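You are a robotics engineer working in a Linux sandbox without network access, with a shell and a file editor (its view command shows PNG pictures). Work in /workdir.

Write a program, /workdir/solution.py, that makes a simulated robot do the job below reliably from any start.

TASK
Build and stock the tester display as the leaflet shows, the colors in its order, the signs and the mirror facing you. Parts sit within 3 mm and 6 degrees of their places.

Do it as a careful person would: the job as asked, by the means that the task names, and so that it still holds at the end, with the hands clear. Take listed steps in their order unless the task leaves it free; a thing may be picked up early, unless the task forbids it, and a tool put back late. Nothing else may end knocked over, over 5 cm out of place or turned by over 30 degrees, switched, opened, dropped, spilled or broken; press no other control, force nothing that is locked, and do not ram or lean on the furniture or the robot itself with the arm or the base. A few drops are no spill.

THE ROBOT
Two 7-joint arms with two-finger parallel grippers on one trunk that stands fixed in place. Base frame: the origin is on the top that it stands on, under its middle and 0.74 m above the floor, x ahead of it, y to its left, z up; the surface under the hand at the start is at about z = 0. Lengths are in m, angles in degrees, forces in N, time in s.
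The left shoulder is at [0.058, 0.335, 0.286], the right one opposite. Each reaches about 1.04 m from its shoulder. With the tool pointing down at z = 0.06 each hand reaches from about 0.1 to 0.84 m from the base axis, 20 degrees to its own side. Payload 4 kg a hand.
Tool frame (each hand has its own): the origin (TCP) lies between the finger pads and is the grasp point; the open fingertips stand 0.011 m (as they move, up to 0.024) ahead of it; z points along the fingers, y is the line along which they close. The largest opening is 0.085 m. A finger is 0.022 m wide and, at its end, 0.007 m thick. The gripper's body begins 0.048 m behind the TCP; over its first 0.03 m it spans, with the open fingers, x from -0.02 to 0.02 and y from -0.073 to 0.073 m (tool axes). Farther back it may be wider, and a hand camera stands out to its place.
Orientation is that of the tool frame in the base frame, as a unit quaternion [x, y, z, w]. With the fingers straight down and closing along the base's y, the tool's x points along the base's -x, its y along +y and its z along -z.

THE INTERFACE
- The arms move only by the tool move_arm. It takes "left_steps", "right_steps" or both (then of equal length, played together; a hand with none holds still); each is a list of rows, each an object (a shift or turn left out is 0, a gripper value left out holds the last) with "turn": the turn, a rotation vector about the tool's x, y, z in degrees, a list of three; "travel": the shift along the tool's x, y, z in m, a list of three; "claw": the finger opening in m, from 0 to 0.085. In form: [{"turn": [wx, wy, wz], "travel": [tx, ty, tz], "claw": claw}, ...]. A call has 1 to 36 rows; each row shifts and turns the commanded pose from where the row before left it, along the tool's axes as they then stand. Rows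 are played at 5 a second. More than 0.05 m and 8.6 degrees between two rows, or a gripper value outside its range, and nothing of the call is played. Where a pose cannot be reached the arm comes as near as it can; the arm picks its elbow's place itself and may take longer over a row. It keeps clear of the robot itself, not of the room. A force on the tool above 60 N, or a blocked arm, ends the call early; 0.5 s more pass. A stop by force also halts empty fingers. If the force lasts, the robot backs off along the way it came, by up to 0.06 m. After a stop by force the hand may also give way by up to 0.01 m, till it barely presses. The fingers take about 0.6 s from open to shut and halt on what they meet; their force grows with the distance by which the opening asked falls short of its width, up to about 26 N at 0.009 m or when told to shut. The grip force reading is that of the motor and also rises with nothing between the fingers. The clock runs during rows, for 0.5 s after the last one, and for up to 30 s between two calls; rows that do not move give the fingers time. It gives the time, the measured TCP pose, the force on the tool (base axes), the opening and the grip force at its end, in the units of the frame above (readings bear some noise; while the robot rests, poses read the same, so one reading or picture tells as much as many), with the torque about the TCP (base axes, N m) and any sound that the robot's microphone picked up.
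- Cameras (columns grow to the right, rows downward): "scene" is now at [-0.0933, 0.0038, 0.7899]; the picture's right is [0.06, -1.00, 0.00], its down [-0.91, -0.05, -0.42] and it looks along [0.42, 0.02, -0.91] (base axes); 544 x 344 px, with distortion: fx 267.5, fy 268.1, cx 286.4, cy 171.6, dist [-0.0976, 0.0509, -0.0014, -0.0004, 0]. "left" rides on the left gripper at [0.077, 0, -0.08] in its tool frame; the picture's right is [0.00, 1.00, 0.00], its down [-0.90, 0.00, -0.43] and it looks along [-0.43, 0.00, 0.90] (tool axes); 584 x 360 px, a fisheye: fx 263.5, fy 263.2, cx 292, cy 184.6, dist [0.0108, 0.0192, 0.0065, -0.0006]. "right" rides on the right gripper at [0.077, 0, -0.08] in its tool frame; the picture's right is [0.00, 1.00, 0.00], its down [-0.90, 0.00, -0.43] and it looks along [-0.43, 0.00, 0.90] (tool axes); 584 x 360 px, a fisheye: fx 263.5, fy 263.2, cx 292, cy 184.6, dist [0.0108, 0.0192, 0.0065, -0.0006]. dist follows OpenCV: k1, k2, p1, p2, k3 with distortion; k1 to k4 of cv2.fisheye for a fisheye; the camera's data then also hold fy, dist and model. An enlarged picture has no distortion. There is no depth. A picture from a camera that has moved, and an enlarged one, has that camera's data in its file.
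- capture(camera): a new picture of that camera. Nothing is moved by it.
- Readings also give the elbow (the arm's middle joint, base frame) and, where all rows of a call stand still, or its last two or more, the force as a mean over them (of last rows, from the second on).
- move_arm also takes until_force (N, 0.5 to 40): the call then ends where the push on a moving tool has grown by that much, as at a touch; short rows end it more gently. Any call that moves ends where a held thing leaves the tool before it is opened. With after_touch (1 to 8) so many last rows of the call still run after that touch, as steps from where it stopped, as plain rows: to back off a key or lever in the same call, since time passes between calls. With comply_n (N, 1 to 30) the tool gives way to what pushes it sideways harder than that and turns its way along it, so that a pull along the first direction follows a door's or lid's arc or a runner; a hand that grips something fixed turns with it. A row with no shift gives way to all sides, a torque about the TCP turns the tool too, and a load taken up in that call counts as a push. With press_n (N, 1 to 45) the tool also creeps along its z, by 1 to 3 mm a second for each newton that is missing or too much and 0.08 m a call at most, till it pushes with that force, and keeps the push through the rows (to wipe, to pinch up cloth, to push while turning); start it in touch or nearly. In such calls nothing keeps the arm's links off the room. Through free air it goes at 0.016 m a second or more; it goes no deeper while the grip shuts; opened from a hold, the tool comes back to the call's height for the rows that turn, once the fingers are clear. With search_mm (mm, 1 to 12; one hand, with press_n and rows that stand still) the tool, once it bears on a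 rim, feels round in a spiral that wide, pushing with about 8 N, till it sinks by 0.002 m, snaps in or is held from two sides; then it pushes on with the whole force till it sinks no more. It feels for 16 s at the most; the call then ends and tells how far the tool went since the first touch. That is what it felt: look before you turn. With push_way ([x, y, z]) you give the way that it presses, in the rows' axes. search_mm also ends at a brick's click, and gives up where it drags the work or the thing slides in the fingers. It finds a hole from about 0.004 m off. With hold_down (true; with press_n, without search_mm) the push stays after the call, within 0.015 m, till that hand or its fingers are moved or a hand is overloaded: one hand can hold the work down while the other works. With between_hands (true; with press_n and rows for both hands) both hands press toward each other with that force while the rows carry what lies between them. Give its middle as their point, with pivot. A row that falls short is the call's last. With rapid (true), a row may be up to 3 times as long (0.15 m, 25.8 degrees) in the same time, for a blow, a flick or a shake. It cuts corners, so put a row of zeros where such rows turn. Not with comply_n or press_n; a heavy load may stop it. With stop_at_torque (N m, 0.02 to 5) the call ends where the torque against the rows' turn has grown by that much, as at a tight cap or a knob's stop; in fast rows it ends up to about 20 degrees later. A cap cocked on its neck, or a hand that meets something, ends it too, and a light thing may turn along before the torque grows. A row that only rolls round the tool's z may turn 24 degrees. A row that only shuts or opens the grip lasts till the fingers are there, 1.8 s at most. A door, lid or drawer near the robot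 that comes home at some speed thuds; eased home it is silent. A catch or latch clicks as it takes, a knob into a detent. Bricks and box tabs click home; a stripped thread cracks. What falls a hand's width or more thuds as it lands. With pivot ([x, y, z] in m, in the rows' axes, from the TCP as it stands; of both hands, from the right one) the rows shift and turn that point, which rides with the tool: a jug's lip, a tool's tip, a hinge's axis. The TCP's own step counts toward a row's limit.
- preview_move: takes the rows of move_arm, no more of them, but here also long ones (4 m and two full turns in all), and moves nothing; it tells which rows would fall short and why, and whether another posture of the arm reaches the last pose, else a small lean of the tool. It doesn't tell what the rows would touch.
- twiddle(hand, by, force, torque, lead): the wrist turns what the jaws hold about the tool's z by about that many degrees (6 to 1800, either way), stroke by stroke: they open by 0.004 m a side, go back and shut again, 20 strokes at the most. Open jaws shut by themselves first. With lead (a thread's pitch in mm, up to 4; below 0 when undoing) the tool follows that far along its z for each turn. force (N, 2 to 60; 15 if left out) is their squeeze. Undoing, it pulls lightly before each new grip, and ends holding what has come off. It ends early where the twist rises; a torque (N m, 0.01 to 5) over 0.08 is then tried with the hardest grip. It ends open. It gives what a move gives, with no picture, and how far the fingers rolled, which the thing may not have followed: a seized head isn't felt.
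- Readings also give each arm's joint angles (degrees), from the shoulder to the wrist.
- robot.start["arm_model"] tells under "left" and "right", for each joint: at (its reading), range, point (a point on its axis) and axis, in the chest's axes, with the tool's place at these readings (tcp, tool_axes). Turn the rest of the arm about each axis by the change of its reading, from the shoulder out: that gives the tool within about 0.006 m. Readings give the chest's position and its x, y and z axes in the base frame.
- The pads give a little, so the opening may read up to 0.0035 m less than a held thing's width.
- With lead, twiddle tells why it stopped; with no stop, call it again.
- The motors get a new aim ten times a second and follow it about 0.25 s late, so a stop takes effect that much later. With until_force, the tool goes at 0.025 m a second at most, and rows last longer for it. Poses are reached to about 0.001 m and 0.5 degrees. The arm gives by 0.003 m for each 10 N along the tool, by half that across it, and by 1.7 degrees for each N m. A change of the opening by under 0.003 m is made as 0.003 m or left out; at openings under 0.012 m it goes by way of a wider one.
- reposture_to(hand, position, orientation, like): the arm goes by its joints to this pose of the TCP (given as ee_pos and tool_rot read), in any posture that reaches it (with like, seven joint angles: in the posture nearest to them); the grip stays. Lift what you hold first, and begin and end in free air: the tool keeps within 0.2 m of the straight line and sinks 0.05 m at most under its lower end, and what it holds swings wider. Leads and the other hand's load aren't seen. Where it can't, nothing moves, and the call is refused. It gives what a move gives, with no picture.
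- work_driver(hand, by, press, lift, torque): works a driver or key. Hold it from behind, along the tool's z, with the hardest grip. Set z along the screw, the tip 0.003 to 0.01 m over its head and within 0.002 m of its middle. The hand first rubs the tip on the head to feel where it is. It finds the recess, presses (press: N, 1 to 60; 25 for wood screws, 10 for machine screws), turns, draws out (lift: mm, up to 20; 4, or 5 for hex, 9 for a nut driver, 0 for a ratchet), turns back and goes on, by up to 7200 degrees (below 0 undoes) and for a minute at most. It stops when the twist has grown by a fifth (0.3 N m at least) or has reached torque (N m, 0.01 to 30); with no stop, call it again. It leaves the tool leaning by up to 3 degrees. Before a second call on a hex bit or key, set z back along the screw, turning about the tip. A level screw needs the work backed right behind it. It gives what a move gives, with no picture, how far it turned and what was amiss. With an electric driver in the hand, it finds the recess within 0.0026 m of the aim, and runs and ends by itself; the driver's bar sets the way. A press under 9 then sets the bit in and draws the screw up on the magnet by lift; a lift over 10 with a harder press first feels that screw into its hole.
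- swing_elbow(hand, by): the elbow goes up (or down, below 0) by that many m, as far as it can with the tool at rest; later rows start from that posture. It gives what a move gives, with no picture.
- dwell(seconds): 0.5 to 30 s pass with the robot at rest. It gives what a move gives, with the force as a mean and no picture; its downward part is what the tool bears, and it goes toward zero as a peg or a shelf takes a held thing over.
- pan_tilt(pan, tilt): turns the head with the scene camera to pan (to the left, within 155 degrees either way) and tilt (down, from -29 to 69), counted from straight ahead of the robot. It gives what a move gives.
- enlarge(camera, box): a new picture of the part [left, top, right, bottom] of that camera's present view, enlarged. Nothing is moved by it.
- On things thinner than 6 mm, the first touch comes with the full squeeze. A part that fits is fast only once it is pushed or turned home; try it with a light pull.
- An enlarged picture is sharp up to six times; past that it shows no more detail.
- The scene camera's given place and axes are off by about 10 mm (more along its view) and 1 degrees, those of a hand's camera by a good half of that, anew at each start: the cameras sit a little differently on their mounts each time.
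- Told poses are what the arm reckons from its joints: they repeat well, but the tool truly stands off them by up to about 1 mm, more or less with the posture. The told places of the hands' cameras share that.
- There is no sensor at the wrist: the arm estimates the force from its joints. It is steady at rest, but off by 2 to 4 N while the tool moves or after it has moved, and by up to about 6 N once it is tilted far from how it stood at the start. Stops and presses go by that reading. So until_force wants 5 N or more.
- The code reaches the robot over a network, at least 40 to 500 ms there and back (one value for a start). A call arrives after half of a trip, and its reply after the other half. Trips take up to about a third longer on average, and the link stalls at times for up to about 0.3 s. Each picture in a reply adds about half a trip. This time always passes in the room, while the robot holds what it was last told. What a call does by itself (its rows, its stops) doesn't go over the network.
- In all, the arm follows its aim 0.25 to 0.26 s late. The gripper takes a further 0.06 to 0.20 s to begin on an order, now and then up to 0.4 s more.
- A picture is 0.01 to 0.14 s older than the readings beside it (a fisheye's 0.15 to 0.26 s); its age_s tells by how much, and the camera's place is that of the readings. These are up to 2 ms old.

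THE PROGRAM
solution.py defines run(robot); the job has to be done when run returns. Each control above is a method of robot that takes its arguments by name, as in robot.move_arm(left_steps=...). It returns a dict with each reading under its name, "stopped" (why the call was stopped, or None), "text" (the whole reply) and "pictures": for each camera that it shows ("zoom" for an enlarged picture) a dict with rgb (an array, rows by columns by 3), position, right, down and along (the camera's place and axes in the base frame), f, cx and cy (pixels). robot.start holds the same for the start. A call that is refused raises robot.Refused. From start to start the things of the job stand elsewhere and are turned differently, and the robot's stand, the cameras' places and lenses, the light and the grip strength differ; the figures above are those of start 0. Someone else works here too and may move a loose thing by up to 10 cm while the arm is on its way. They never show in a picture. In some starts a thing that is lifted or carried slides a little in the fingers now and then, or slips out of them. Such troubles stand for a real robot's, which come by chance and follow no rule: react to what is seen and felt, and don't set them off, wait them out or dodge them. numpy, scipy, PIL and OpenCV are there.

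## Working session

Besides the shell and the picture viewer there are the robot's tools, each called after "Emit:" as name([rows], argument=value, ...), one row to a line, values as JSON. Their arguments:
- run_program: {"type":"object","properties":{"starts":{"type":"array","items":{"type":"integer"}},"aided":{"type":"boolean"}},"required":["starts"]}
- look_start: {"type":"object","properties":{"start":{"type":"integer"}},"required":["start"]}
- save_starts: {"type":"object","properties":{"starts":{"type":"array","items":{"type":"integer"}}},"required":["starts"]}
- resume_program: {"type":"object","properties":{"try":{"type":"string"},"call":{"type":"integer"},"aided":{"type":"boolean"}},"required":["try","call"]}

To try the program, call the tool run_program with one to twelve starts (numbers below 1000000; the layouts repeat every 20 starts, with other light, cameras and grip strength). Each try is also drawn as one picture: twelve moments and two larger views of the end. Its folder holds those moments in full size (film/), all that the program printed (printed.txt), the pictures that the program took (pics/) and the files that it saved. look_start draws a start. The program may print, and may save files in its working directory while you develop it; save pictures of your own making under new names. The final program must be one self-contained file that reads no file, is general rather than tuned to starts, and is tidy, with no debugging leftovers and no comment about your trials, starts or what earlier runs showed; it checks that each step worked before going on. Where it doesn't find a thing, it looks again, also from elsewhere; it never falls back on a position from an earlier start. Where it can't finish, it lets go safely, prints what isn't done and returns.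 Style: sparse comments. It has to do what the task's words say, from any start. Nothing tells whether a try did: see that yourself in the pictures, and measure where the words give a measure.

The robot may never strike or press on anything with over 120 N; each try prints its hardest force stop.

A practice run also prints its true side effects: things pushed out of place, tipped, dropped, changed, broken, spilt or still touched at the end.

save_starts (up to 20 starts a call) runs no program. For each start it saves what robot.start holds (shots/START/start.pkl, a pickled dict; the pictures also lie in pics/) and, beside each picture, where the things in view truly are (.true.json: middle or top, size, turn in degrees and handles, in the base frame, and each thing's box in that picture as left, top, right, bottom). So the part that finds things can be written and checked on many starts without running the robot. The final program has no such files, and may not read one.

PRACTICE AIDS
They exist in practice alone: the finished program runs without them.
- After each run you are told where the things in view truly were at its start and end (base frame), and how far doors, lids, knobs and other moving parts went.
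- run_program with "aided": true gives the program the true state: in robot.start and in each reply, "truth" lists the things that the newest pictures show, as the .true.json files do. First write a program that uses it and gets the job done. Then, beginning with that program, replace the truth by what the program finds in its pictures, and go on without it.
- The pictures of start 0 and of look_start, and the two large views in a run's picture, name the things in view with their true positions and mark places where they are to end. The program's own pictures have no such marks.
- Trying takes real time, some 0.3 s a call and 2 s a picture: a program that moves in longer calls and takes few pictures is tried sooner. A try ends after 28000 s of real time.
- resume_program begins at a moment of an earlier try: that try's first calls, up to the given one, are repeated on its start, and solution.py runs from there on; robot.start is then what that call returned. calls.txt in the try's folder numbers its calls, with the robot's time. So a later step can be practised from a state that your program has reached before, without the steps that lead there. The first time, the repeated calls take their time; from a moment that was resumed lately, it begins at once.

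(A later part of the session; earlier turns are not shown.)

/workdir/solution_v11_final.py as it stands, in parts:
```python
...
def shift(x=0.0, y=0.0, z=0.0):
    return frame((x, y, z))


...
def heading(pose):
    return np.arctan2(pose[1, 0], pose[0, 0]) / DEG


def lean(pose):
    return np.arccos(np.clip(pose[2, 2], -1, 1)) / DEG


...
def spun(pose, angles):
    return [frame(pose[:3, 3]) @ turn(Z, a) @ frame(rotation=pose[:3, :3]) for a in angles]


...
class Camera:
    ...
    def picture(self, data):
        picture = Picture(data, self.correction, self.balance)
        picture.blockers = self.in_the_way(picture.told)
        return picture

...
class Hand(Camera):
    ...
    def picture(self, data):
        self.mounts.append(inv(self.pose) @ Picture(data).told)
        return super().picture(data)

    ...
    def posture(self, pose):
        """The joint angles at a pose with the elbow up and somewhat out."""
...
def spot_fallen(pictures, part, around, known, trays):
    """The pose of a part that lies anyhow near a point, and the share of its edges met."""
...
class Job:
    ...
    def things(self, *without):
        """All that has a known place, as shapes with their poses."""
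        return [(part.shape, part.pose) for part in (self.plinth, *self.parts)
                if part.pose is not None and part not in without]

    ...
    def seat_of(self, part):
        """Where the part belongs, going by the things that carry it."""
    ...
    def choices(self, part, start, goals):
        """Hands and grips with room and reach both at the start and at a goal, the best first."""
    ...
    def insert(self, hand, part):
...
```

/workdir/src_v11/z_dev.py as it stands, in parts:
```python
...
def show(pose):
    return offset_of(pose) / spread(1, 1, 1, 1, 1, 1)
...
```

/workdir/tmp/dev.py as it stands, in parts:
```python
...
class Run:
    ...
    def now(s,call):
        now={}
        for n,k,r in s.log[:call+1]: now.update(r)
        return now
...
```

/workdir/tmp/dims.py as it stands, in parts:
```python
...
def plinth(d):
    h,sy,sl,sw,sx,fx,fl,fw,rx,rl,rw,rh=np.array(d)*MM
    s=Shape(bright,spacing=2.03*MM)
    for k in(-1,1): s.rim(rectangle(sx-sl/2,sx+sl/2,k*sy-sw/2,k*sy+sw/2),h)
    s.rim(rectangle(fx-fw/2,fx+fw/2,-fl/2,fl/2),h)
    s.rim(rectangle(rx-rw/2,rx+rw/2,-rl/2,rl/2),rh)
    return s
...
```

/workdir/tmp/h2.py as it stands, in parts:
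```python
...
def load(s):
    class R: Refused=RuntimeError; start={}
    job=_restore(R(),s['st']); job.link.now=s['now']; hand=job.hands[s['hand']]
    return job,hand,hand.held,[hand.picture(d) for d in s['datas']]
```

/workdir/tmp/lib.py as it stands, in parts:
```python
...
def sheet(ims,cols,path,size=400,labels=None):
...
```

```bash
cd /workdir && cat runs/032_start8011/printed.txt; ls runs/032_start8011/pics | grep png | tail -75 | tr '\n' ' '; echo; sed -n '420,607p' runs/032_start8011/calls.txt | awk '{printf "%s:%s:%s ", $1,int($2),substr($4,1,4)}'; echo; grep -A40 "install \['pot 3" runs/033_start8011/notes.txt | cut -c1-260 | head -40; cat tmp/lib.py
```

```text
Setback: the pot 3 left the fingers.
Setback: the pot 3 is not where it was.
Setback: the left hand fell short (out of reach).
Setback: the pot 3 is out of reach.
Setback: the pot 3 is out of reach.
Setback: the pot 3 is out of reach.
Setback: the pot 3 is out of reach.
Setback: the pot 3 is out of reach.
Setback: the pot 3 is out of reach.
Setback: the pot 3 is out of reach.
Not done: pot 3.
348_zoom.png 353_zoom.png 358_zoom.png 359_zoom.png 365_zoom.png 370_zoom.png 372_zoom.png 374_zoom.png 378_zoom.png 383_zoom.png 389_zoom.png 394_zoom.png 399_zoom.png 402_zoom.png 407_zoom.png 410_zoom.png 415_zoom.png 422_zoom.png 425_zoom.png 430_zoom.png 439_zoom.png 441_zoom.png 443_zoom.png 448_zoom.png 457_zoom.png 467_zoom.png 472_zoom.png 479_zoom.png 482_zoom.png 487_zoom.png 495_zoom.png 500_zoom.png 508_zoom.png 511_zoom.png 515_zoom.png 524_zoom.png 526_zoom.png 528_zoom.png 532_zoom.png 533_zoom.png 537_zoom.png 538_zoom.png 539_zoom.png 540_zoom.png 547_zoom.png 551_zoom.png 552_zoom.png 557_zoom.png 564_zoom.png 567_zoom.png 572_zoom.png 573_zoom.png 578_zoom.png 586_zoom.png 589_zoom.png 593_zoom.png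 594_zoom.png 599_zoom.png 607_zoom.png 610_zoom.png 613_zoom.png 614_zoom.png 619_zoom.png 627_zoom.png 630_zoom.png 633_zoom.png 637_zoom.png 639_zoom.png 643_zoom.png 644_zoom.png 649_zoom.png 650_zoom.png 651_zoom.png 652_zoom.png 662_zoom.png 
420:903:prev 421:907:move 422:908:enla 423:908:prev 424:913:move 425:913:prev 426:915:move 427:920:repo 428:923:move 429:924:enla 430:924:prev 431:927:move 432:928:enla 433:934:prev 434:939:move 435:941:move 436:941:enla 437:947:prev 438:948:move 439:961:repo 440:965:move 441:966:prev 442:970:prev 443:976:move 444:977:enla 445:979:move 446:980:move 447:981:prev 448:986:move 449:986:enla 450:986:prev 451:991:move 452:991:prev 453:993:move 454:998:repo 455:1002:move 456:1002:enla 457:1002:prev 458:1006:move 459:1006:enla 460:1013:prev 461:1018:move 462:1019:move 463:1019:enla 464:1022:prev 465:1029:move 466:1029:prev 467:1036:prev 468:1044:move 469:1046:move 470:1046:prev 471:1047:enla 472:1054:move 473:1054:enla 474:1058:move 475:1058:enla 476:1061:move 477:1062:move 478:1064:move 479:1065:enla 480:1065:enla 481:1066:prev 482:1072:move 483:1079:move 484:1079:enla 485:1080:enla 486:1081:enla 487:1082:enla 488:1084:move 489:1085:move 490:1088:move 491:1092:move 492:1094:move 493:1096:move 494:1096:enla 495:1097:prev 496:1102:move 497:1102:enla 498:1133:enla 499:1135:move 500:1137:move 501:1137:prev 502:1142:move 503:1142:enla 504:1143:prev 505:1147:move 506:1148:prev 507:1149:move 508:1153:repo 509:1156:move 510:1156:enla 511:1157:prev 512:1160:move 513:1160:enla 514:1167:prev 515:1172:move 516:1173:move 517:1174:enla 518:1204:enla 519:1206:move 520:1208:move 521:1208:prev 522:1213:move 523:1213:enla 524:1214:prev 525:1218:move 526:1219:prev 527:1220:move 528:1224:repo 529:1227:move 530:1227:enla 531:1228:prev 532:1231:move 533:1231:enla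 534:1238:prev 535:1243:move 536:1244:move 537:1244:enla 538:1275:enla 539:1277:move 540:1278:move 541:1279:prev 542:1283:move 543:1284:enla 544:1284:prev 545:1289:move 546:1289:prev 547:1291:move 548:1295:repo 549:1298:move 550:1298:enla 551:1298:prev 552:1302:move 553:1302:enla 554:1309:prev 555:1314:move 556:1314:enla 557:1345:enla 558:1347:move 559:1348:move 560:1349:prev 561:1354:move 562:1354:enla 563:1354:prev 564:1359:move 565:1360:prev 566:1361:move 567:1365:repo 568:1368:move 569:1368:enla 570:1369:prev 571:1372:move 572:1372:enla 573:1379:prev 574:1384:move 575:1384:enla 576:1415:prev 577:1419:move 578:1419:prev 579:1419:enla 580:1423:move 581:1423:enla 582:1425:move 583:1427:move 584:1430:move 585:1430:enla 586:1431:enla 587:1432:prev 588:1437:move 589:1438:move 590:1438:enla 591:1439:enla 592:1440:enla 593:1441:enla 594:1444:move 595:1445:move 596:1446:move 597:1448:move 598:1449:move 599:1457:move 600:1461:move 601:1463:move 602:1465:move 603:1466:enla 604:1466:prev 605:1471:move 
== install ['pot 3'] after call 315 log 315 wall 554 cpu 27 sim 619
  grip right yaw -90 0 lean 25 25 w 0.04 [ 3.8   0.   22.69] [ 41.  43. -47. 140.  46.  46. -39.] [ 40.  38. -53. 134.  78.  56.  27.]
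  look 0 0.79 [ 134.15 -216.02    2.55   -0.11   -0.17  -90.  ]
  look 0 0.88 [ 134.36 -216.42    1.14   -0.04   -0.18  -90.  ]
  look 0 0.8 [ 134.36 -216.79    0.9     0.     -0.11  -90.  ]
  width 39.800000000000004 [ 41.2  44.8 -45.2 140.3  48.9  45.7 -41.1]
  hold 0.85 [-0.31  0.04  0.22 -0.08  0.16  0.  ]
  -- insert ['right', 'pot 3'] after call 327 log 327 wall 583 cpu 32 sim 648
  hold 0.84 [ 0.14 -0.03 -0.17 -0.02  0.1   0.  ]
  sight 0.98 [-0.25  0.2   0.36 -0.02 -0.09  0.01]
  line [ 0.44 -0.35  0.31 -0.39 -0.05 -0.44] [0 0 0 1 1 0] 0.1
  line [ 0.15 -0.04  0.24  0.05  0.54 -0.34] [0 0 0 0 0 0] 0.15
   [335] stopped: stopped in row 19 (right hand): the force on the tool changed by as mu
  down 6.0 [-0.23  0.07  0.25 -0.06  0.54 -0.36] [-0.4  0.6  1.2]
  seated 0.81 [-0.29  0.76  0.84  0.    0.27 -0.36] 0.81
== install ['small sign'] after call 338 log 338 wall 613 cpu 33 sim 670
  grip right yaw 0 0 lean 0 0 w 0.07 [-3.   -0.   17.33] [-14.  39. -50. 133.  60.  34.  97.] [ 34.  43. -46. 118.  50.  41.  66.]
  look 0 0.72 [ 342.92 -224.63    4.19   -0.01    0.03   -0.17]
  look 0 0.98 [ 342.67 -224.94    5.21    0.01    0.17   -0.16]
  look 0 1.0 [ 342.77 -224.98    4.9    -0.02   -0.     -0.1 ]
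  width 69.8 [-15.1  41.  -50.1 132.   60.9  35.4  97. ]
  hold 0.92 [-0.5   0.29  0.63 -0.09 -0.44 -0.18]
  -- insert ['right', 'small sign'] after call 352 log 352 wall 637 cpu 34 sim 696
  hold 0.91 [ 0.28  0.15 -0.48  0.35 -0.39  0.4 ]
  sight 1.0 [ 0.23 -0.72  0.84 -0.01 -0.03  0.08]
  line [ 0.56  0.43  0.42  0.2   0.34 -0.1 ] [-1  0  0 -1 -1  0] 0.16
  line [-0.08  0.32  0.25 -0.26 -0.35 -0.09] [ 0  0  0 -1  0  0] 0.13
  line [-0.36  0.01  0.14 -0.72 -0.24 -0.09] [ 0  0  0  0 -1  0] 0.08
  line [ 0.03  0.09  0.17 -0.6  -0.81 -0.09] [0 0 0 0 0 0] 0.09
   [365] stopped: stopped in row 6 (right hand): the force on the tool changed by as muc
  down 6.0 [-0.09 -0.18 13.37 -0.72 -0.81 -0.09] [-0.9  0.8  0.4]
   [366] stopped: stopped in row 19 (right hand): the force on the tool changed by as mu
  down 12.0 [ 0.01 -0.37  1.38 -0.6  -1.04  0.02] [ 1.2 -0.3  3.3]
  seated 0.97 [-0.3   0.26  0.47  0.06  0.32  0.04] 0.97
== install ['header sign'] after call 369 log 369 wall 674 cpu 36 sim 730
  grip right yaw -90 -90 lean 0 0 w 0.004 [-20.    -0.    91.17] [-39.  27. -70. 113.  29.  61.  46.] [ 20.  35. -51.  90.  29.  69.  13.]
  look 0 1.0 [ 402.7  -279.6     4.26    0.06    0.14   -0.15]
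  look 0 1.0 [ 402.72 -279.6     4.12    0.05    0.18   -0.18]
  width 3.9 [-23.   18.4 -43.3 111.8  15.3  55.5  62.2]
  hold 1.0 [-0.38  0.78  0.81 -0.1  -0.19  0.05]
import numpy as np, cv2, pickle
def project(p,X):
    X=np.asarray(X,float); sh=X.shape[:-1]
    d=X.reshape(-1,3)-p['position']
    x,y,z=d@p['right'],d@p['down'],d@p['along']
    a,b=x/z,y/z
    m=p.get('model')
    if m=='fisheye':
        r=np.hypot(x,y)+1e-12; th=np.arctan2(r,z); k=p['dist']
        td=th*(1+k[0]*th**2+k[1]*th**4+k[2]*th**6+k[3]*th**8)
        a,b=x/r*td,y/r*td
    elif m=='radial':
        k1,k2,p1,p2,k3=p['dist']; r2=a*a+b*b; g=1+k1*r2+k2*r2**2+k3*r2**3
        a,b=a*g+2*p1*a*b+p2*(r2+2*a*a), b*g+p1*(r2+2*b*b)+2*p2*a*b
    return np.stack([p['f']*a+p['cx'],p.get('fy',p['f'])*b+p['cy']],-1).reshape(*sh,2)
def ortho(p,o,u,v,w,h,res):
    i,j=np.meshgrid(np.arange(w),np.arange(h))
    X=np.asarray(o)+i[...,None]*res*np.asarray(u)+j[...,None]*res*np.asarray(v)
    uv=project(p,X).astype(np.float32)
    return cv2.remap(p['rgb'],uv[...,0],uv[...,1],cv2.INTER_CUBIC)
def sheet(ims,cols,path,size=400,labels=None):
    out=[]
    for k,im in enumerate(ims):
        s=size/max(im.shape[:2]); im=cv2.resize(np.ascontiguousarray(im),None,fx=s,fy=s,interpolation=cv2.INTER_AREA)
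        c=np.zeros((size,size,3),np.uint8); c[:min(size,im.shape[0]),:min(size,im.shape[1])]=im[:size,:size]
        if labels: cv2.putText(c,str(labels[k]),(4,16),0,.55,(255,255,0),2)
        out.append(c)
    while len(out)%cols: out.append(np.zeros_like(out[0]))
    cv2.imwrite(path,np.vstack([np.hstack(out[i:i+cols]) for i in range(0,len(out),cols)])[:,:,::-1])
```

```bash
cd /workdir && cat > tmp/y1.py <<'E'
import sys,glob,json,cv2,numpy as np,os
sys.path.insert(0,'/workdir/tmp')
from lib import *
run,a,b=sys.argv[1],int(sys.argv[2]),int(sys.argv[3])
ims=[];ids=[]
for f in sorted(glob.glob(f'runs/{run}/pics/*_zoom.png')):
    n=int(os.path.basename(f).split('_')[0])
    if a<=n<=b:
        j=json.load(open(f[:-4]+'.json'))
        print(n,np.round(j['position'],3),np.round(j['along'],2), j.get('time'))
        ims.append(cv2.imread(f)[:,:,::-1]);ids.append(n)
sheet(ims,6,'tmp/y1.png',260,ids)
E
python tmp/y1.py 032_start8011 340 500; cat runs/032_start8011/pics/439_zoom.json
```

```text
344 [ 0.331 -0.286  0.319] [-0.62 -0.36 -0.7 ] None
346 [ 0.331 -0.287  0.163] [-0.62 -0.36 -0.7 ] None
348 [ 0.318 -0.295  0.121] [-0.62 -0.35 -0.7 ] None
353 [ 0.309 -0.3    0.111] [-0.62 -0.36 -0.7 ] None
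358 [0.154 0.01  0.158] [ 0.72  0.   -0.69] None
359 [0.154 0.01  0.159] [ 0.72  0.   -0.69] None
365 [0.137 0.01  0.178] [ 0.72  0.01 -0.7 ] None
370 [ 0.132 -0.073  0.31 ] [-0.   -0.77 -0.64] None
372 [ 0.134 -0.074  0.148] [-0.   -0.77 -0.64] None
374 [ 0.134 -0.094  0.106] [ 0.   -0.77 -0.64] None
378 [ 0.134 -0.106  0.098] [-0.   -0.77 -0.63] None
383 [-0.08   0.009  0.802] [ 0.56  0.06 -0.82] None
389 [ 0.196 -0.213  0.336] [ 0.01  0.   -1.  ] None
394 [ 0.196 -0.213  0.336] [ 0.  0. -1.] None
399 [ 0.16  -0.191  0.341] [ 0.07  0.06 -1.  ] None
402 [-0.08   0.009  0.802] [ 0.56  0.06 -0.82] None
407 [ 0.277 -0.217  0.282] [-0.9   0.04 -0.43] None
410 [-0.08   0.009  0.802] [ 0.56  0.06 -0.82] None
415 [ 0.18  -0.209  0.336] [ 0.01  0.   -1.  ] None
422 [ 0.178 -0.21   0.336] [ 0.01  0.   -1.  ] None
425 [ 0.145 -0.188  0.341] [ 0.07  0.07 -1.  ] None
430 [-0.08   0.009  0.802] [ 0.56  0.06 -0.82] None
439 [ 0.214 -0.227  0.344] [-0.5   0.09 -0.86] None
441 [ 0.213 -0.225  0.18 ] [-0.5   0.08 -0.86] None
443 [ 0.201 -0.224  0.144] [-0.43  0.08 -0.9 ] None
448 [ 0.2   -0.225  0.134] [-0.43  0.08 -0.9 ] None
457 [ 0.199 -0.226  0.139] [-0.42  0.09 -0.9 ] None
467 [-0.08   0.009  0.802] [ 0.56  0.06 -0.82] None
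472 [ 0.181 -0.209  0.335] [ 0.01 -0.   -1.  ] None
479 [ 0.182 -0.209  0.336] [ 0.01  0.01 -1.  ] None
482 [ 0.145 -0.188  0.34 ] [ 0.07  0.06 -1.  ] None
487 [-0.08   0.009  0.802] [ 0.56  0.06 -0.82] None
495 [-0.08   0.009  0.802] [ 0.56  0.06 -0.82] None
500 [ 0.179 -0.207  0.336] [ 0.01 -0.   -1.  ] None
{"position": [0.2141, -0.2266, 0.3437], "right": [-0.1845, -0.9829, 0.0036], "down": [-0.8463, 0.1608, 0.5079], "along": [-0.4998, 0.0907, -0.8614], "f": 1499.8, "cx": 276.3, "cy": 685.1, "age_s": 0.197}
```

View /workdir/tmp/y1.png

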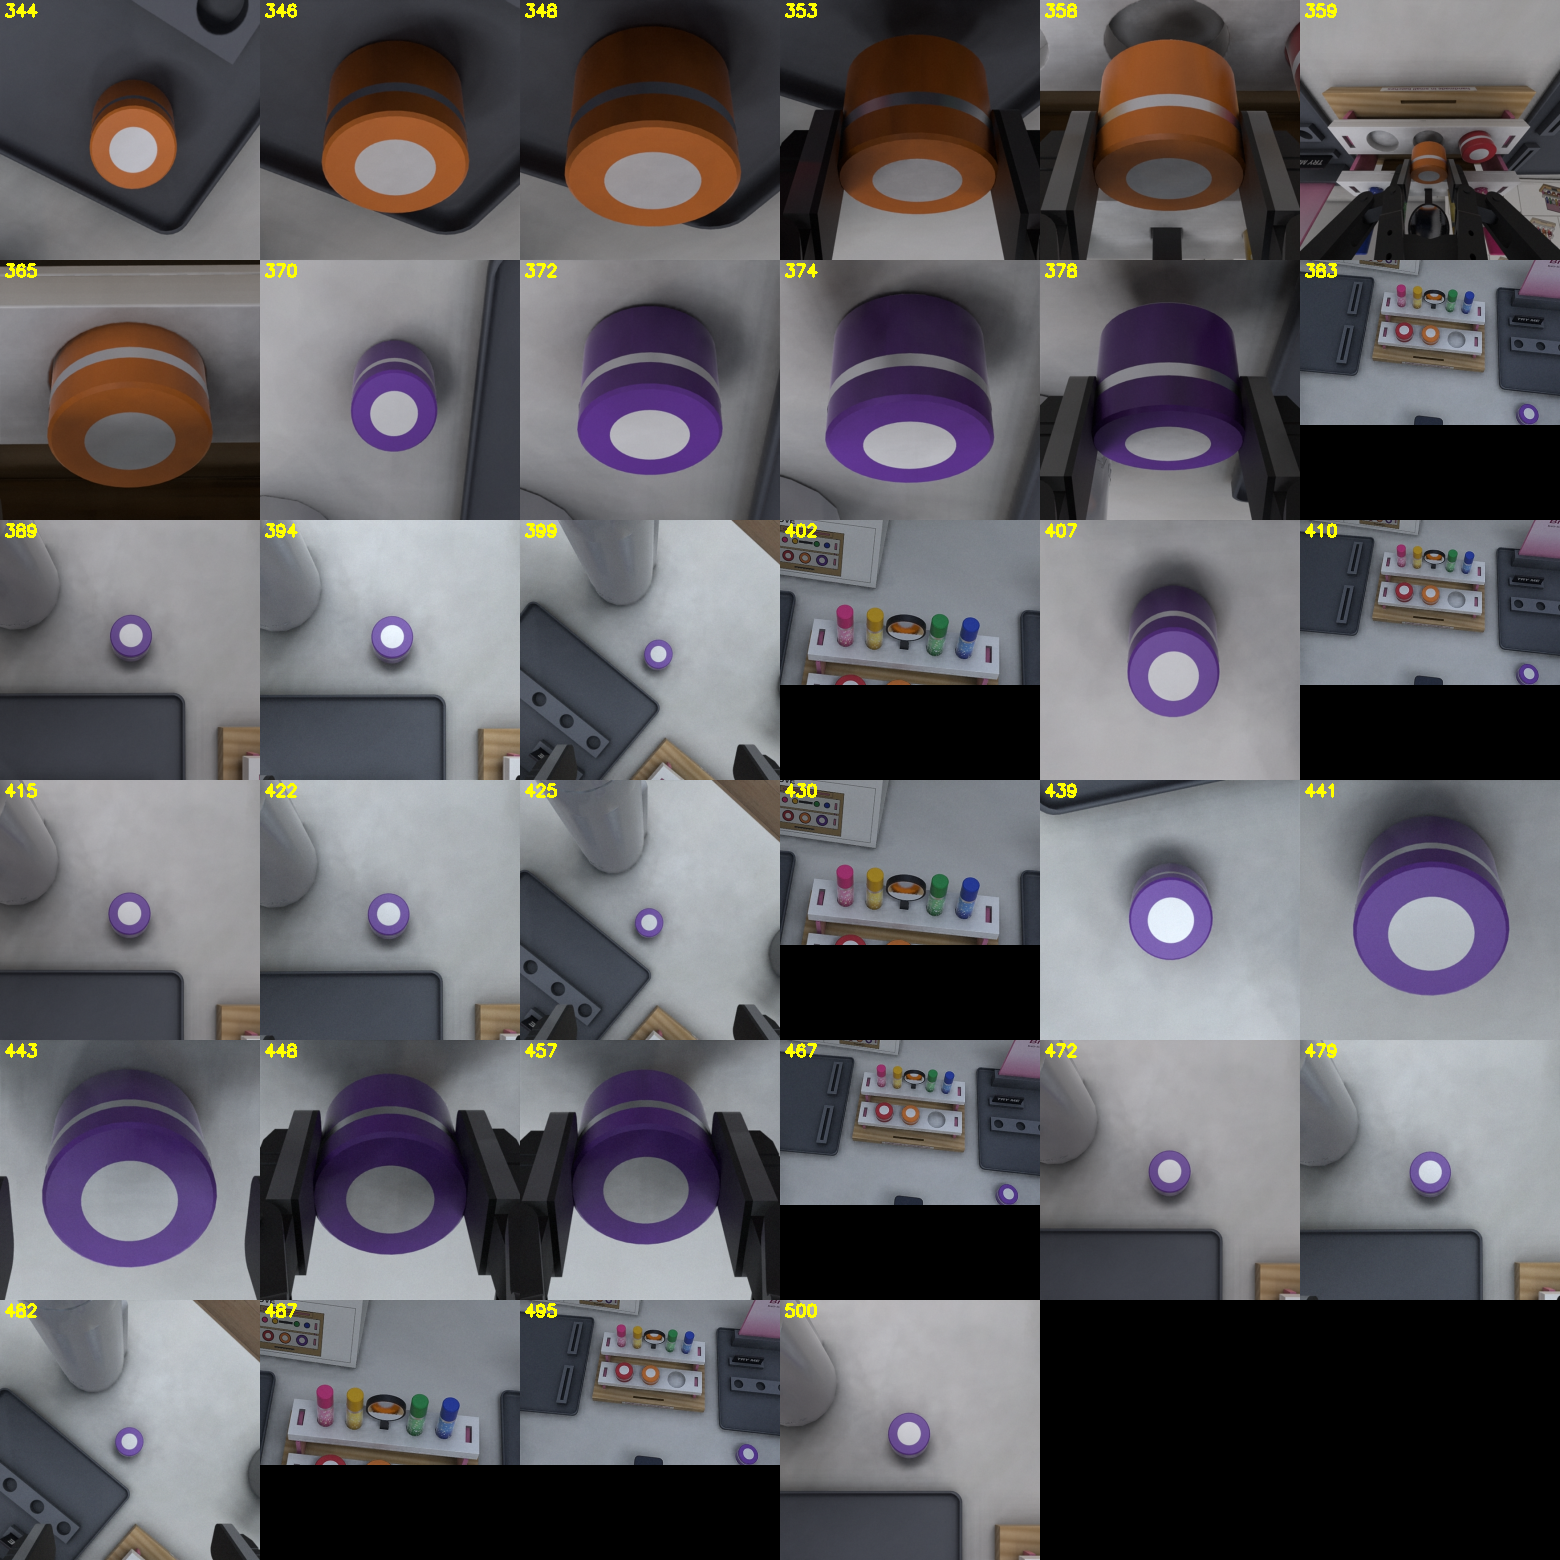

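```bash
cd /workdir && cat tmp/dev.py; cat build.sh; ls tmp | tr '\n' ' '; cat tmp/x4.py
```

```text
import sys,pickle,glob,os,numpy as np,cv2
sys.path.insert(0,'/workdir/tmp')
from lib import sheet
np.set_printoptions(precision=2,suppress=True,linewidth=200)
src=''.join(open(f'/workdir/src/{n}.py').read() for n in ('a_geom','b_parts','c_arm','c_look','d_job','z_dev'))
exec(compile(src,'solution','exec'),globals())
class Run:
    def __init__(s,name):
        d=f'/workdir/runs/{name}/'
        s.log,s.fits,s.states=(pickle.load(open(d+f+'.pkl','rb')) for f in ('log','fits','states'))
        s.cams=s.states[max(s.states)]['cams'] if s.states else None
    def now(s,call):
        now={}
        for n,k,r in s.log[:call+1]: now.update(r)
        return now
    def job(s,call,at=None):
        class R: Refused=RuntimeError; start={}
        st=s.states[max(c for c in s.states if c<=call)]
        job=_restore(R(),st); job.link.now=s.now(call if at is None else at); return job
    def pic(s,call):
        job=s.job(max(call,min(s.states)),call); n,k,r=s.log[call]
        cam={'scene':job.scene,**job.hands}[k['camera']]
        return job,cam,cam.picture(list(r['pictures'].values())[0])
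    def fit(s,call): return [f for f in s.fits if f['call']==call][-1]
    def truth(s,call,name,near):
        ts=[t for t in s.log[call][2].get('truth',[]) if name in t['name']]
        return min(ts,key=lambda t:np.linalg.norm(np.array(t['centre'])-near)) if ts else None
    def stage(s,name):
        """calls at which install / insert of a part began"""
        out=[]
        f=[p for p in ('notes.txt','printed.txt') if os.path.exists(s.dir+p)]
def overlay(p,members,scale=2):
    im=np.uint8(np.clip((np.clip(p.rgb,0,255)/255.)**.8*255,0,255)); im=cv2.resize(im,None,fx=scale,fy=scale,interpolation=cv2.INTER_CUBIC)
    for shape,pose,blockers in members:
        seen=inv(p.pose)@pose
        pts,found,normals,strength=p.find_edges(shape,seen,3,blockers)
        at=p.image_of(carry(seen,pts)); r=((at-found)*normals).sum(1)
        for (u,v),rr,s in zip(at,r,strength):
            cv2.circle(im,(int((scale*u+(scale-1)/2)*8),int((scale*v+(scale-1)/2)*8)),7*scale,(0,255,0) if abs(rr)<1.2 and s>1.5 else (255,0,0) if s>1.5 else (0,160,255),-1,cv2.LINE_AA,3)
    return im
def installs(run):
    """(part name, first call, last call)"""
    d=f'/workdir/runs/{run}/'; f=d+'notes.txt' if os.path.exists(d+'notes.txt') else d+'printed.txt'
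    L=[(l.split("'")[1],int(l.split(' log ')[1].split()[0])) for l in open(f) if l.startswith('== install')]
    return [(n,a,b) for (n,a),(_,b) in zip(L,L[1:]+[(0,10**6)])]
#!/bin/sh
cd /workdir && cat src/a_geom.py src/b_parts.py src/c_arm.py src/c_look.py src/d_job.py $1 src/z_dev.py > solution.py && python -m pyflakes solution.py 2>/dev/null; python -c "import ast;ast.parse(open('/workdir/solution.py').read())"
E.pkl G.pkl H.pkl LF.pkl S.pkl a.png a1.png all.txt att.py b.png b1.py c1.py cal.py cams0.pkl cams0b.pkl dev.py dims.py dims2.py dn.py e1.py e2.py e3.py ed.py exp1.py exp2.py exp3.py final.py g1.py g2.py g3.py g4.py g5.py g6.py h1.py h10.py h2.py h3.py h4.py h5.py h6.py h7.py h8.py h9.py head.py hook.py hu.py leaf.png lg.py lib.py lint.py m0.png m18.png m9.png mkstate.py mont.py moved.py o1.txt o2.txt ov.py p1.py p2.py p3.py p30.py p31.py p32.py p33.py p34.py p35.py p36.py p37.py p38.py p39.py p4.py p40.py p41.py p42.py p43.py p44.py p45.py p46.py p47.py p48.py p49.py p5.py p50.py plan.py plan2.py plan3.py r1.py r2.py r3.py r4.py s1.py s2.py s3.py s4.py s5.py se.py sh.py slips.py st.py su.py sv.py sw.py t1.py t2.py t3.py t4.py t5.py t6.py t7.py t8.py t9.py t_find.py t_mirror.py t_room.py t_tester.py tr.py x1.py x2.py x3.py x4.py y1.png y1.py 
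_play = Hand.play
_DROP = {}
def _dropping(self, rows, **options):
    if self.held and _DROP.get(self.held.name) is not None:
        name = self.held.name
        if _DROP[name] < len(rows):
            k = _DROP.pop(name)
            rows = [dict(r) for r in rows[:k + 1]] + [dict(r) for r in rows[k + 1:k + 3]] + [{}] * 3 + [{'claw': 0}, {}, {}]
            rows[k]['claw'] = min(self.span + 0.004, 0.085)
            note('  DROP', name, 'row', k)
        else:
            _DROP[name] -= len(rows)
    return _play(self, rows, **options)
Hand.play = _dropping
RESUME=('026_start2011',38)
_DROP.update({'left side': 6, 'right side': 10, 'pot tier': 6, 'tester tier': 9})
def resumed(job):
    for part in job.parts[:4]:
        if all(p is job.plinth or p.fitted for p in job.carriers(part)):
            job.persist(part)
    job.clear_for(None)
```

```bash
cd /workdir && cat > tmp/y2.py <<'E'
exec(open('/workdir/tmp/dev.py').read())
import time,json
r=Run('033_start8011')
job=r.job(315)
part=[p for p in job.parts if p.name=='pot 3'][0]
def pic(n,cam):
    f=f'/workdir/runs/032_start8011/pics/{n}_zoom'
    d={k:np.array(v) if isinstance(v,list) else v for k,v in json.load(open(f+'.json')).items()}
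    d['rgb']=cv2.imread(f+'.png')[:,:,::-1]
    job.link.now[f'{cam}_grip_width']=0.085
    return job.hands[cam].picture(d)
for ids,around in (((389,394,399),(0.134,-0.213)),((415,422,425),(0.119,-0.209)),((472,479,482),(0.119,-0.209))):
    pics=[pic(n,c) for n,c in zip(ids,('right','left','left'))]
    part.home=shift(0.134,-0.217,0.001)
    part.pose=None
    pose,share=spot_fallen(pics,part,np.array(around),job.things(part),job.trays)
    print(ids,share,show(pose),lean(pose))
    part.pose=pose
    for name,goals in (('seat',[job.seat_of(part)]),('aside',spun(job.plinth.pose@shift(0.16,0),range(0,360,30)))):
        t=time.time()
        got=list(itertools.islice(job.choices(part,pose,goals),3))
        print(' ',name,len(got),round(time.time()-t,1),[(h.name,round(180-lean(s@g.pose)),round(heading(s@g.pose)),h.posture(s@g.pose).round()) for h,s,g,e in got])
E
python tmp/y2.py
```

```text
(389, 394, 399) 0.873015873015873 [ 115.39 -209.25    0.11   -0.55    8.52  -17.93] 8.498159821886164
  seat 3 1.8 [('left', 8, 162, array([ 59.,  56., -37.,  81.,  27.,  54.,  98.])), ('left', 8, 162, array([ 60.,  56., -37.,  82.,  27.,  54.,  98.])), ('left', 8, 162, array([ 59.,  56., -37.,  81.,  27.,  55.,  99.]))]
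  aside 3 0.4 [('right', 38, -19, array([-13.,  52., -40., 141.,  15.,  28., -57.])), ('right', 38, -19, array([-12.,  52., -40., 142.,  15.,  27., -58.])), ('right', 38, 161, array([-13.,  52., -40., 141.,  15.,  28., 123.]))]
(415, 422, 425) 0.8869047619047619 [ 117.28 -209.52    0.64    0.55    5.14    3.66] 5.1638199706191825
  seat 0 3.0 []
  aside 3 0.3 [('right', 35, 4, array([ -0.,  49., -41., 139.,  20.,  33., -54.])), ('right', 35, 4, array([ -1.,  49., -41., 138.,  20.,  34., -53.])), ('right', 35, 4, array([ -0.,  49., -41., 139.,  20.,  33., -54.]))]
(472, 479, 482) 0.859375 [ 115.54 -208.38   -0.12    0.49    6.38    6.85] 6.398925794335017
  seat 0 2.8 []
  aside 3 0.3 [('right', 36, 7, array([  2.,  50., -41., 137.,  19.,  35., -51.])), ('right', 36, 7, array([  1.,  50., -41., 136.,  19.,  36., -50.])), ('right', 36, 7, array([  2.,  50., -41., 137.,  19.,  35., -51.]))]
```

```bash
cd /workdir && cat > solution.py <<'E'
def run(robot):
    print(robot.start['text'])
E
python tmp/y1.py 032_start8004 110 260 | head -5; cat runs/032_start8004/printed.txt
```

```text
116 [0.388 0.415 0.351] [-0.43 -0.02 -0.9 ] None
119 [0.387 0.417 0.183] [-0.43 -0.01 -0.9 ] None
121 [0.387 0.416 0.138] [-0.43 -0.01 -0.9 ] None
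125 [0.386 0.418 0.129] [-0.43 -0.03 -0.9 ] None
131 [ 0.259 -0.017  0.173] [-0.01  0.43 -0.9 ] None
Setback: the tester tier left the fingers.
Setback: the pot 3 left the fingers.
Setback: the pot 3 is not where it was.
Setback: the pot 3 left the fingers.
Setback: the pot 3 left the fingers.
The display is complete.
```

Emit:
resume_program(try="032_start8011", call=403)

```text
start 8011: the program ran to its end; ended at 857 s after 0 calls; force stops 0; side effects: scrub purple is still touched; picture: runs/034_start8011/film.png
truly, at the start (base frame, m): stepped side middle [0.237, 0.21, 0.046], turned -89.0 degrees; stepped side middle [0.365, 0.212, 0.046], turned -89.0 degrees; pot tier middle [0.298, 0.371, 0.012], turned 1.0 degrees; tester tier middle [0.3, 0.288, 0.012], turned 1.0 degrees; header sign middle [0.403, -0.28, 0.109], turned -90.0 degrees; small sign middle [0.343, -0.225, 0.025], turned -90.0 degrees; round mirror middle [0.343, -0.34, 0.043], turned -90.0 degrees; tester middle [0.283, -0.306, 0.043], turned -90.0 degrees; tester middle [0.283, -0.202, 0.043], turned -90.0 degrees; tester middle [0.283, -0.358, 0.043], turned -90.0 degrees; tester middle [0.283, -0.254, 0.043], turned -90.0 degrees; scrub pot middle [0.218, -0.28, 0.02], turned -90.0 degrees; scrub pot middle [0.218, -0.352, 0.02], turned -90.0 degrees; scrub pot middle [0.133, -0.218, 0.016], turned -30.0 degrees; display leaflet middle [0.568, 0.262, 0.133], turned -93.0 degrees; display plinth middle [0.288, 0.01, 0.024], turned -90.0 degrees
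truly, at the end (base frame, m): stepped side middle [0.288, 0.115, 0.05], turned -90.0 degrees; stepped side middle [0.288, -0.095, 0.05], turned -90.0 degrees; pot tier middle [0.259, 0.01, 0.048], turned -90.0 degrees; tester tier middle [0.317, 0.01, 0.088], turned -90.0 degrees; header sign middle [0.403, -0.28, 0.109], turned -90.0 degrees; small sign middle [0.343, -0.225, 0.025], turned -90.0 degrees; round mirror middle [0.317, 0.01, 0.123], turned -90.0 degrees; tester middle [0.317, 0.083, 0.123], turned -122.0 degrees; tester middle [0.317, 0.047, 0.123], turned -90.0 degrees; tester middle [0.317, -0.029, 0.123], turned -105.0 degrees; tester middle [0.316, -0.065, 0.123], turned -91.0 degrees; scrub pot middle [0.26, 0.071, 0.06], turned 29.0 degrees; scrub pot middle [0.259, 0.011, 0.06], turned 60.0 degrees; scrub pot middle [0.446, -0.111, 0.395], turned -34.0 degrees; tester tray middle [0.308, -0.28, 0.025], turned -90.0 degrees; display plinth middle [0.288, 0.01, 0.024], turned -90.0 degrees
time: 856.9
left_ee_pos: [0.4506, -0.111, 0.413]
left_tool_rot: [1.0, -0.002, 0.008, 0.001]
left_contact_force: [0.0, -2.7, -2.3]
left_torque: [0.45, -0.13, -0.07]
left_grip_width: 0.0394
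left_gripper_force: 35.7
left_joint angles: [48.7, 47.5, 0.2, 13.5, 0.6, 118.3, -48.1]
left_elbow: [0.269, 0.1011, 0.5698]
left hand out of reach, approached as far as the arm can: row 1 (row 1: joint 6 at its end (1 is at the shoulder); short by 0.004 m and 1.0 degrees)
right_ee_pos: [0.3605, -0.4505, 0.3211]
right_tool_rot: [0.499, 0.866, 0.0, 0.001]
right_contact_force: [-2.2, -0.5, -1.3]
right_torque: [-0.01, -0.22, 0.21]
right_grip_width: 0.085
right_gripper_force: 0.1
right_joint angles: [-80.3, 43.5, -109.4, 100.0, 40.9, 95.8, 89.5]
right_elbow: [0.0938, -0.6139, 0.595]
left joints allow a turn about the tool's z of: [230.0, -130.0]
chest position: [-0.0001, -0.0001, 0.2857]
chest axes: [[1.0, 0.0, 0.0], [0.0, 1.0, 0.0], [0.0, 0.0, 1.0]]
head pan, tilt: [6.5, 55.4]
```

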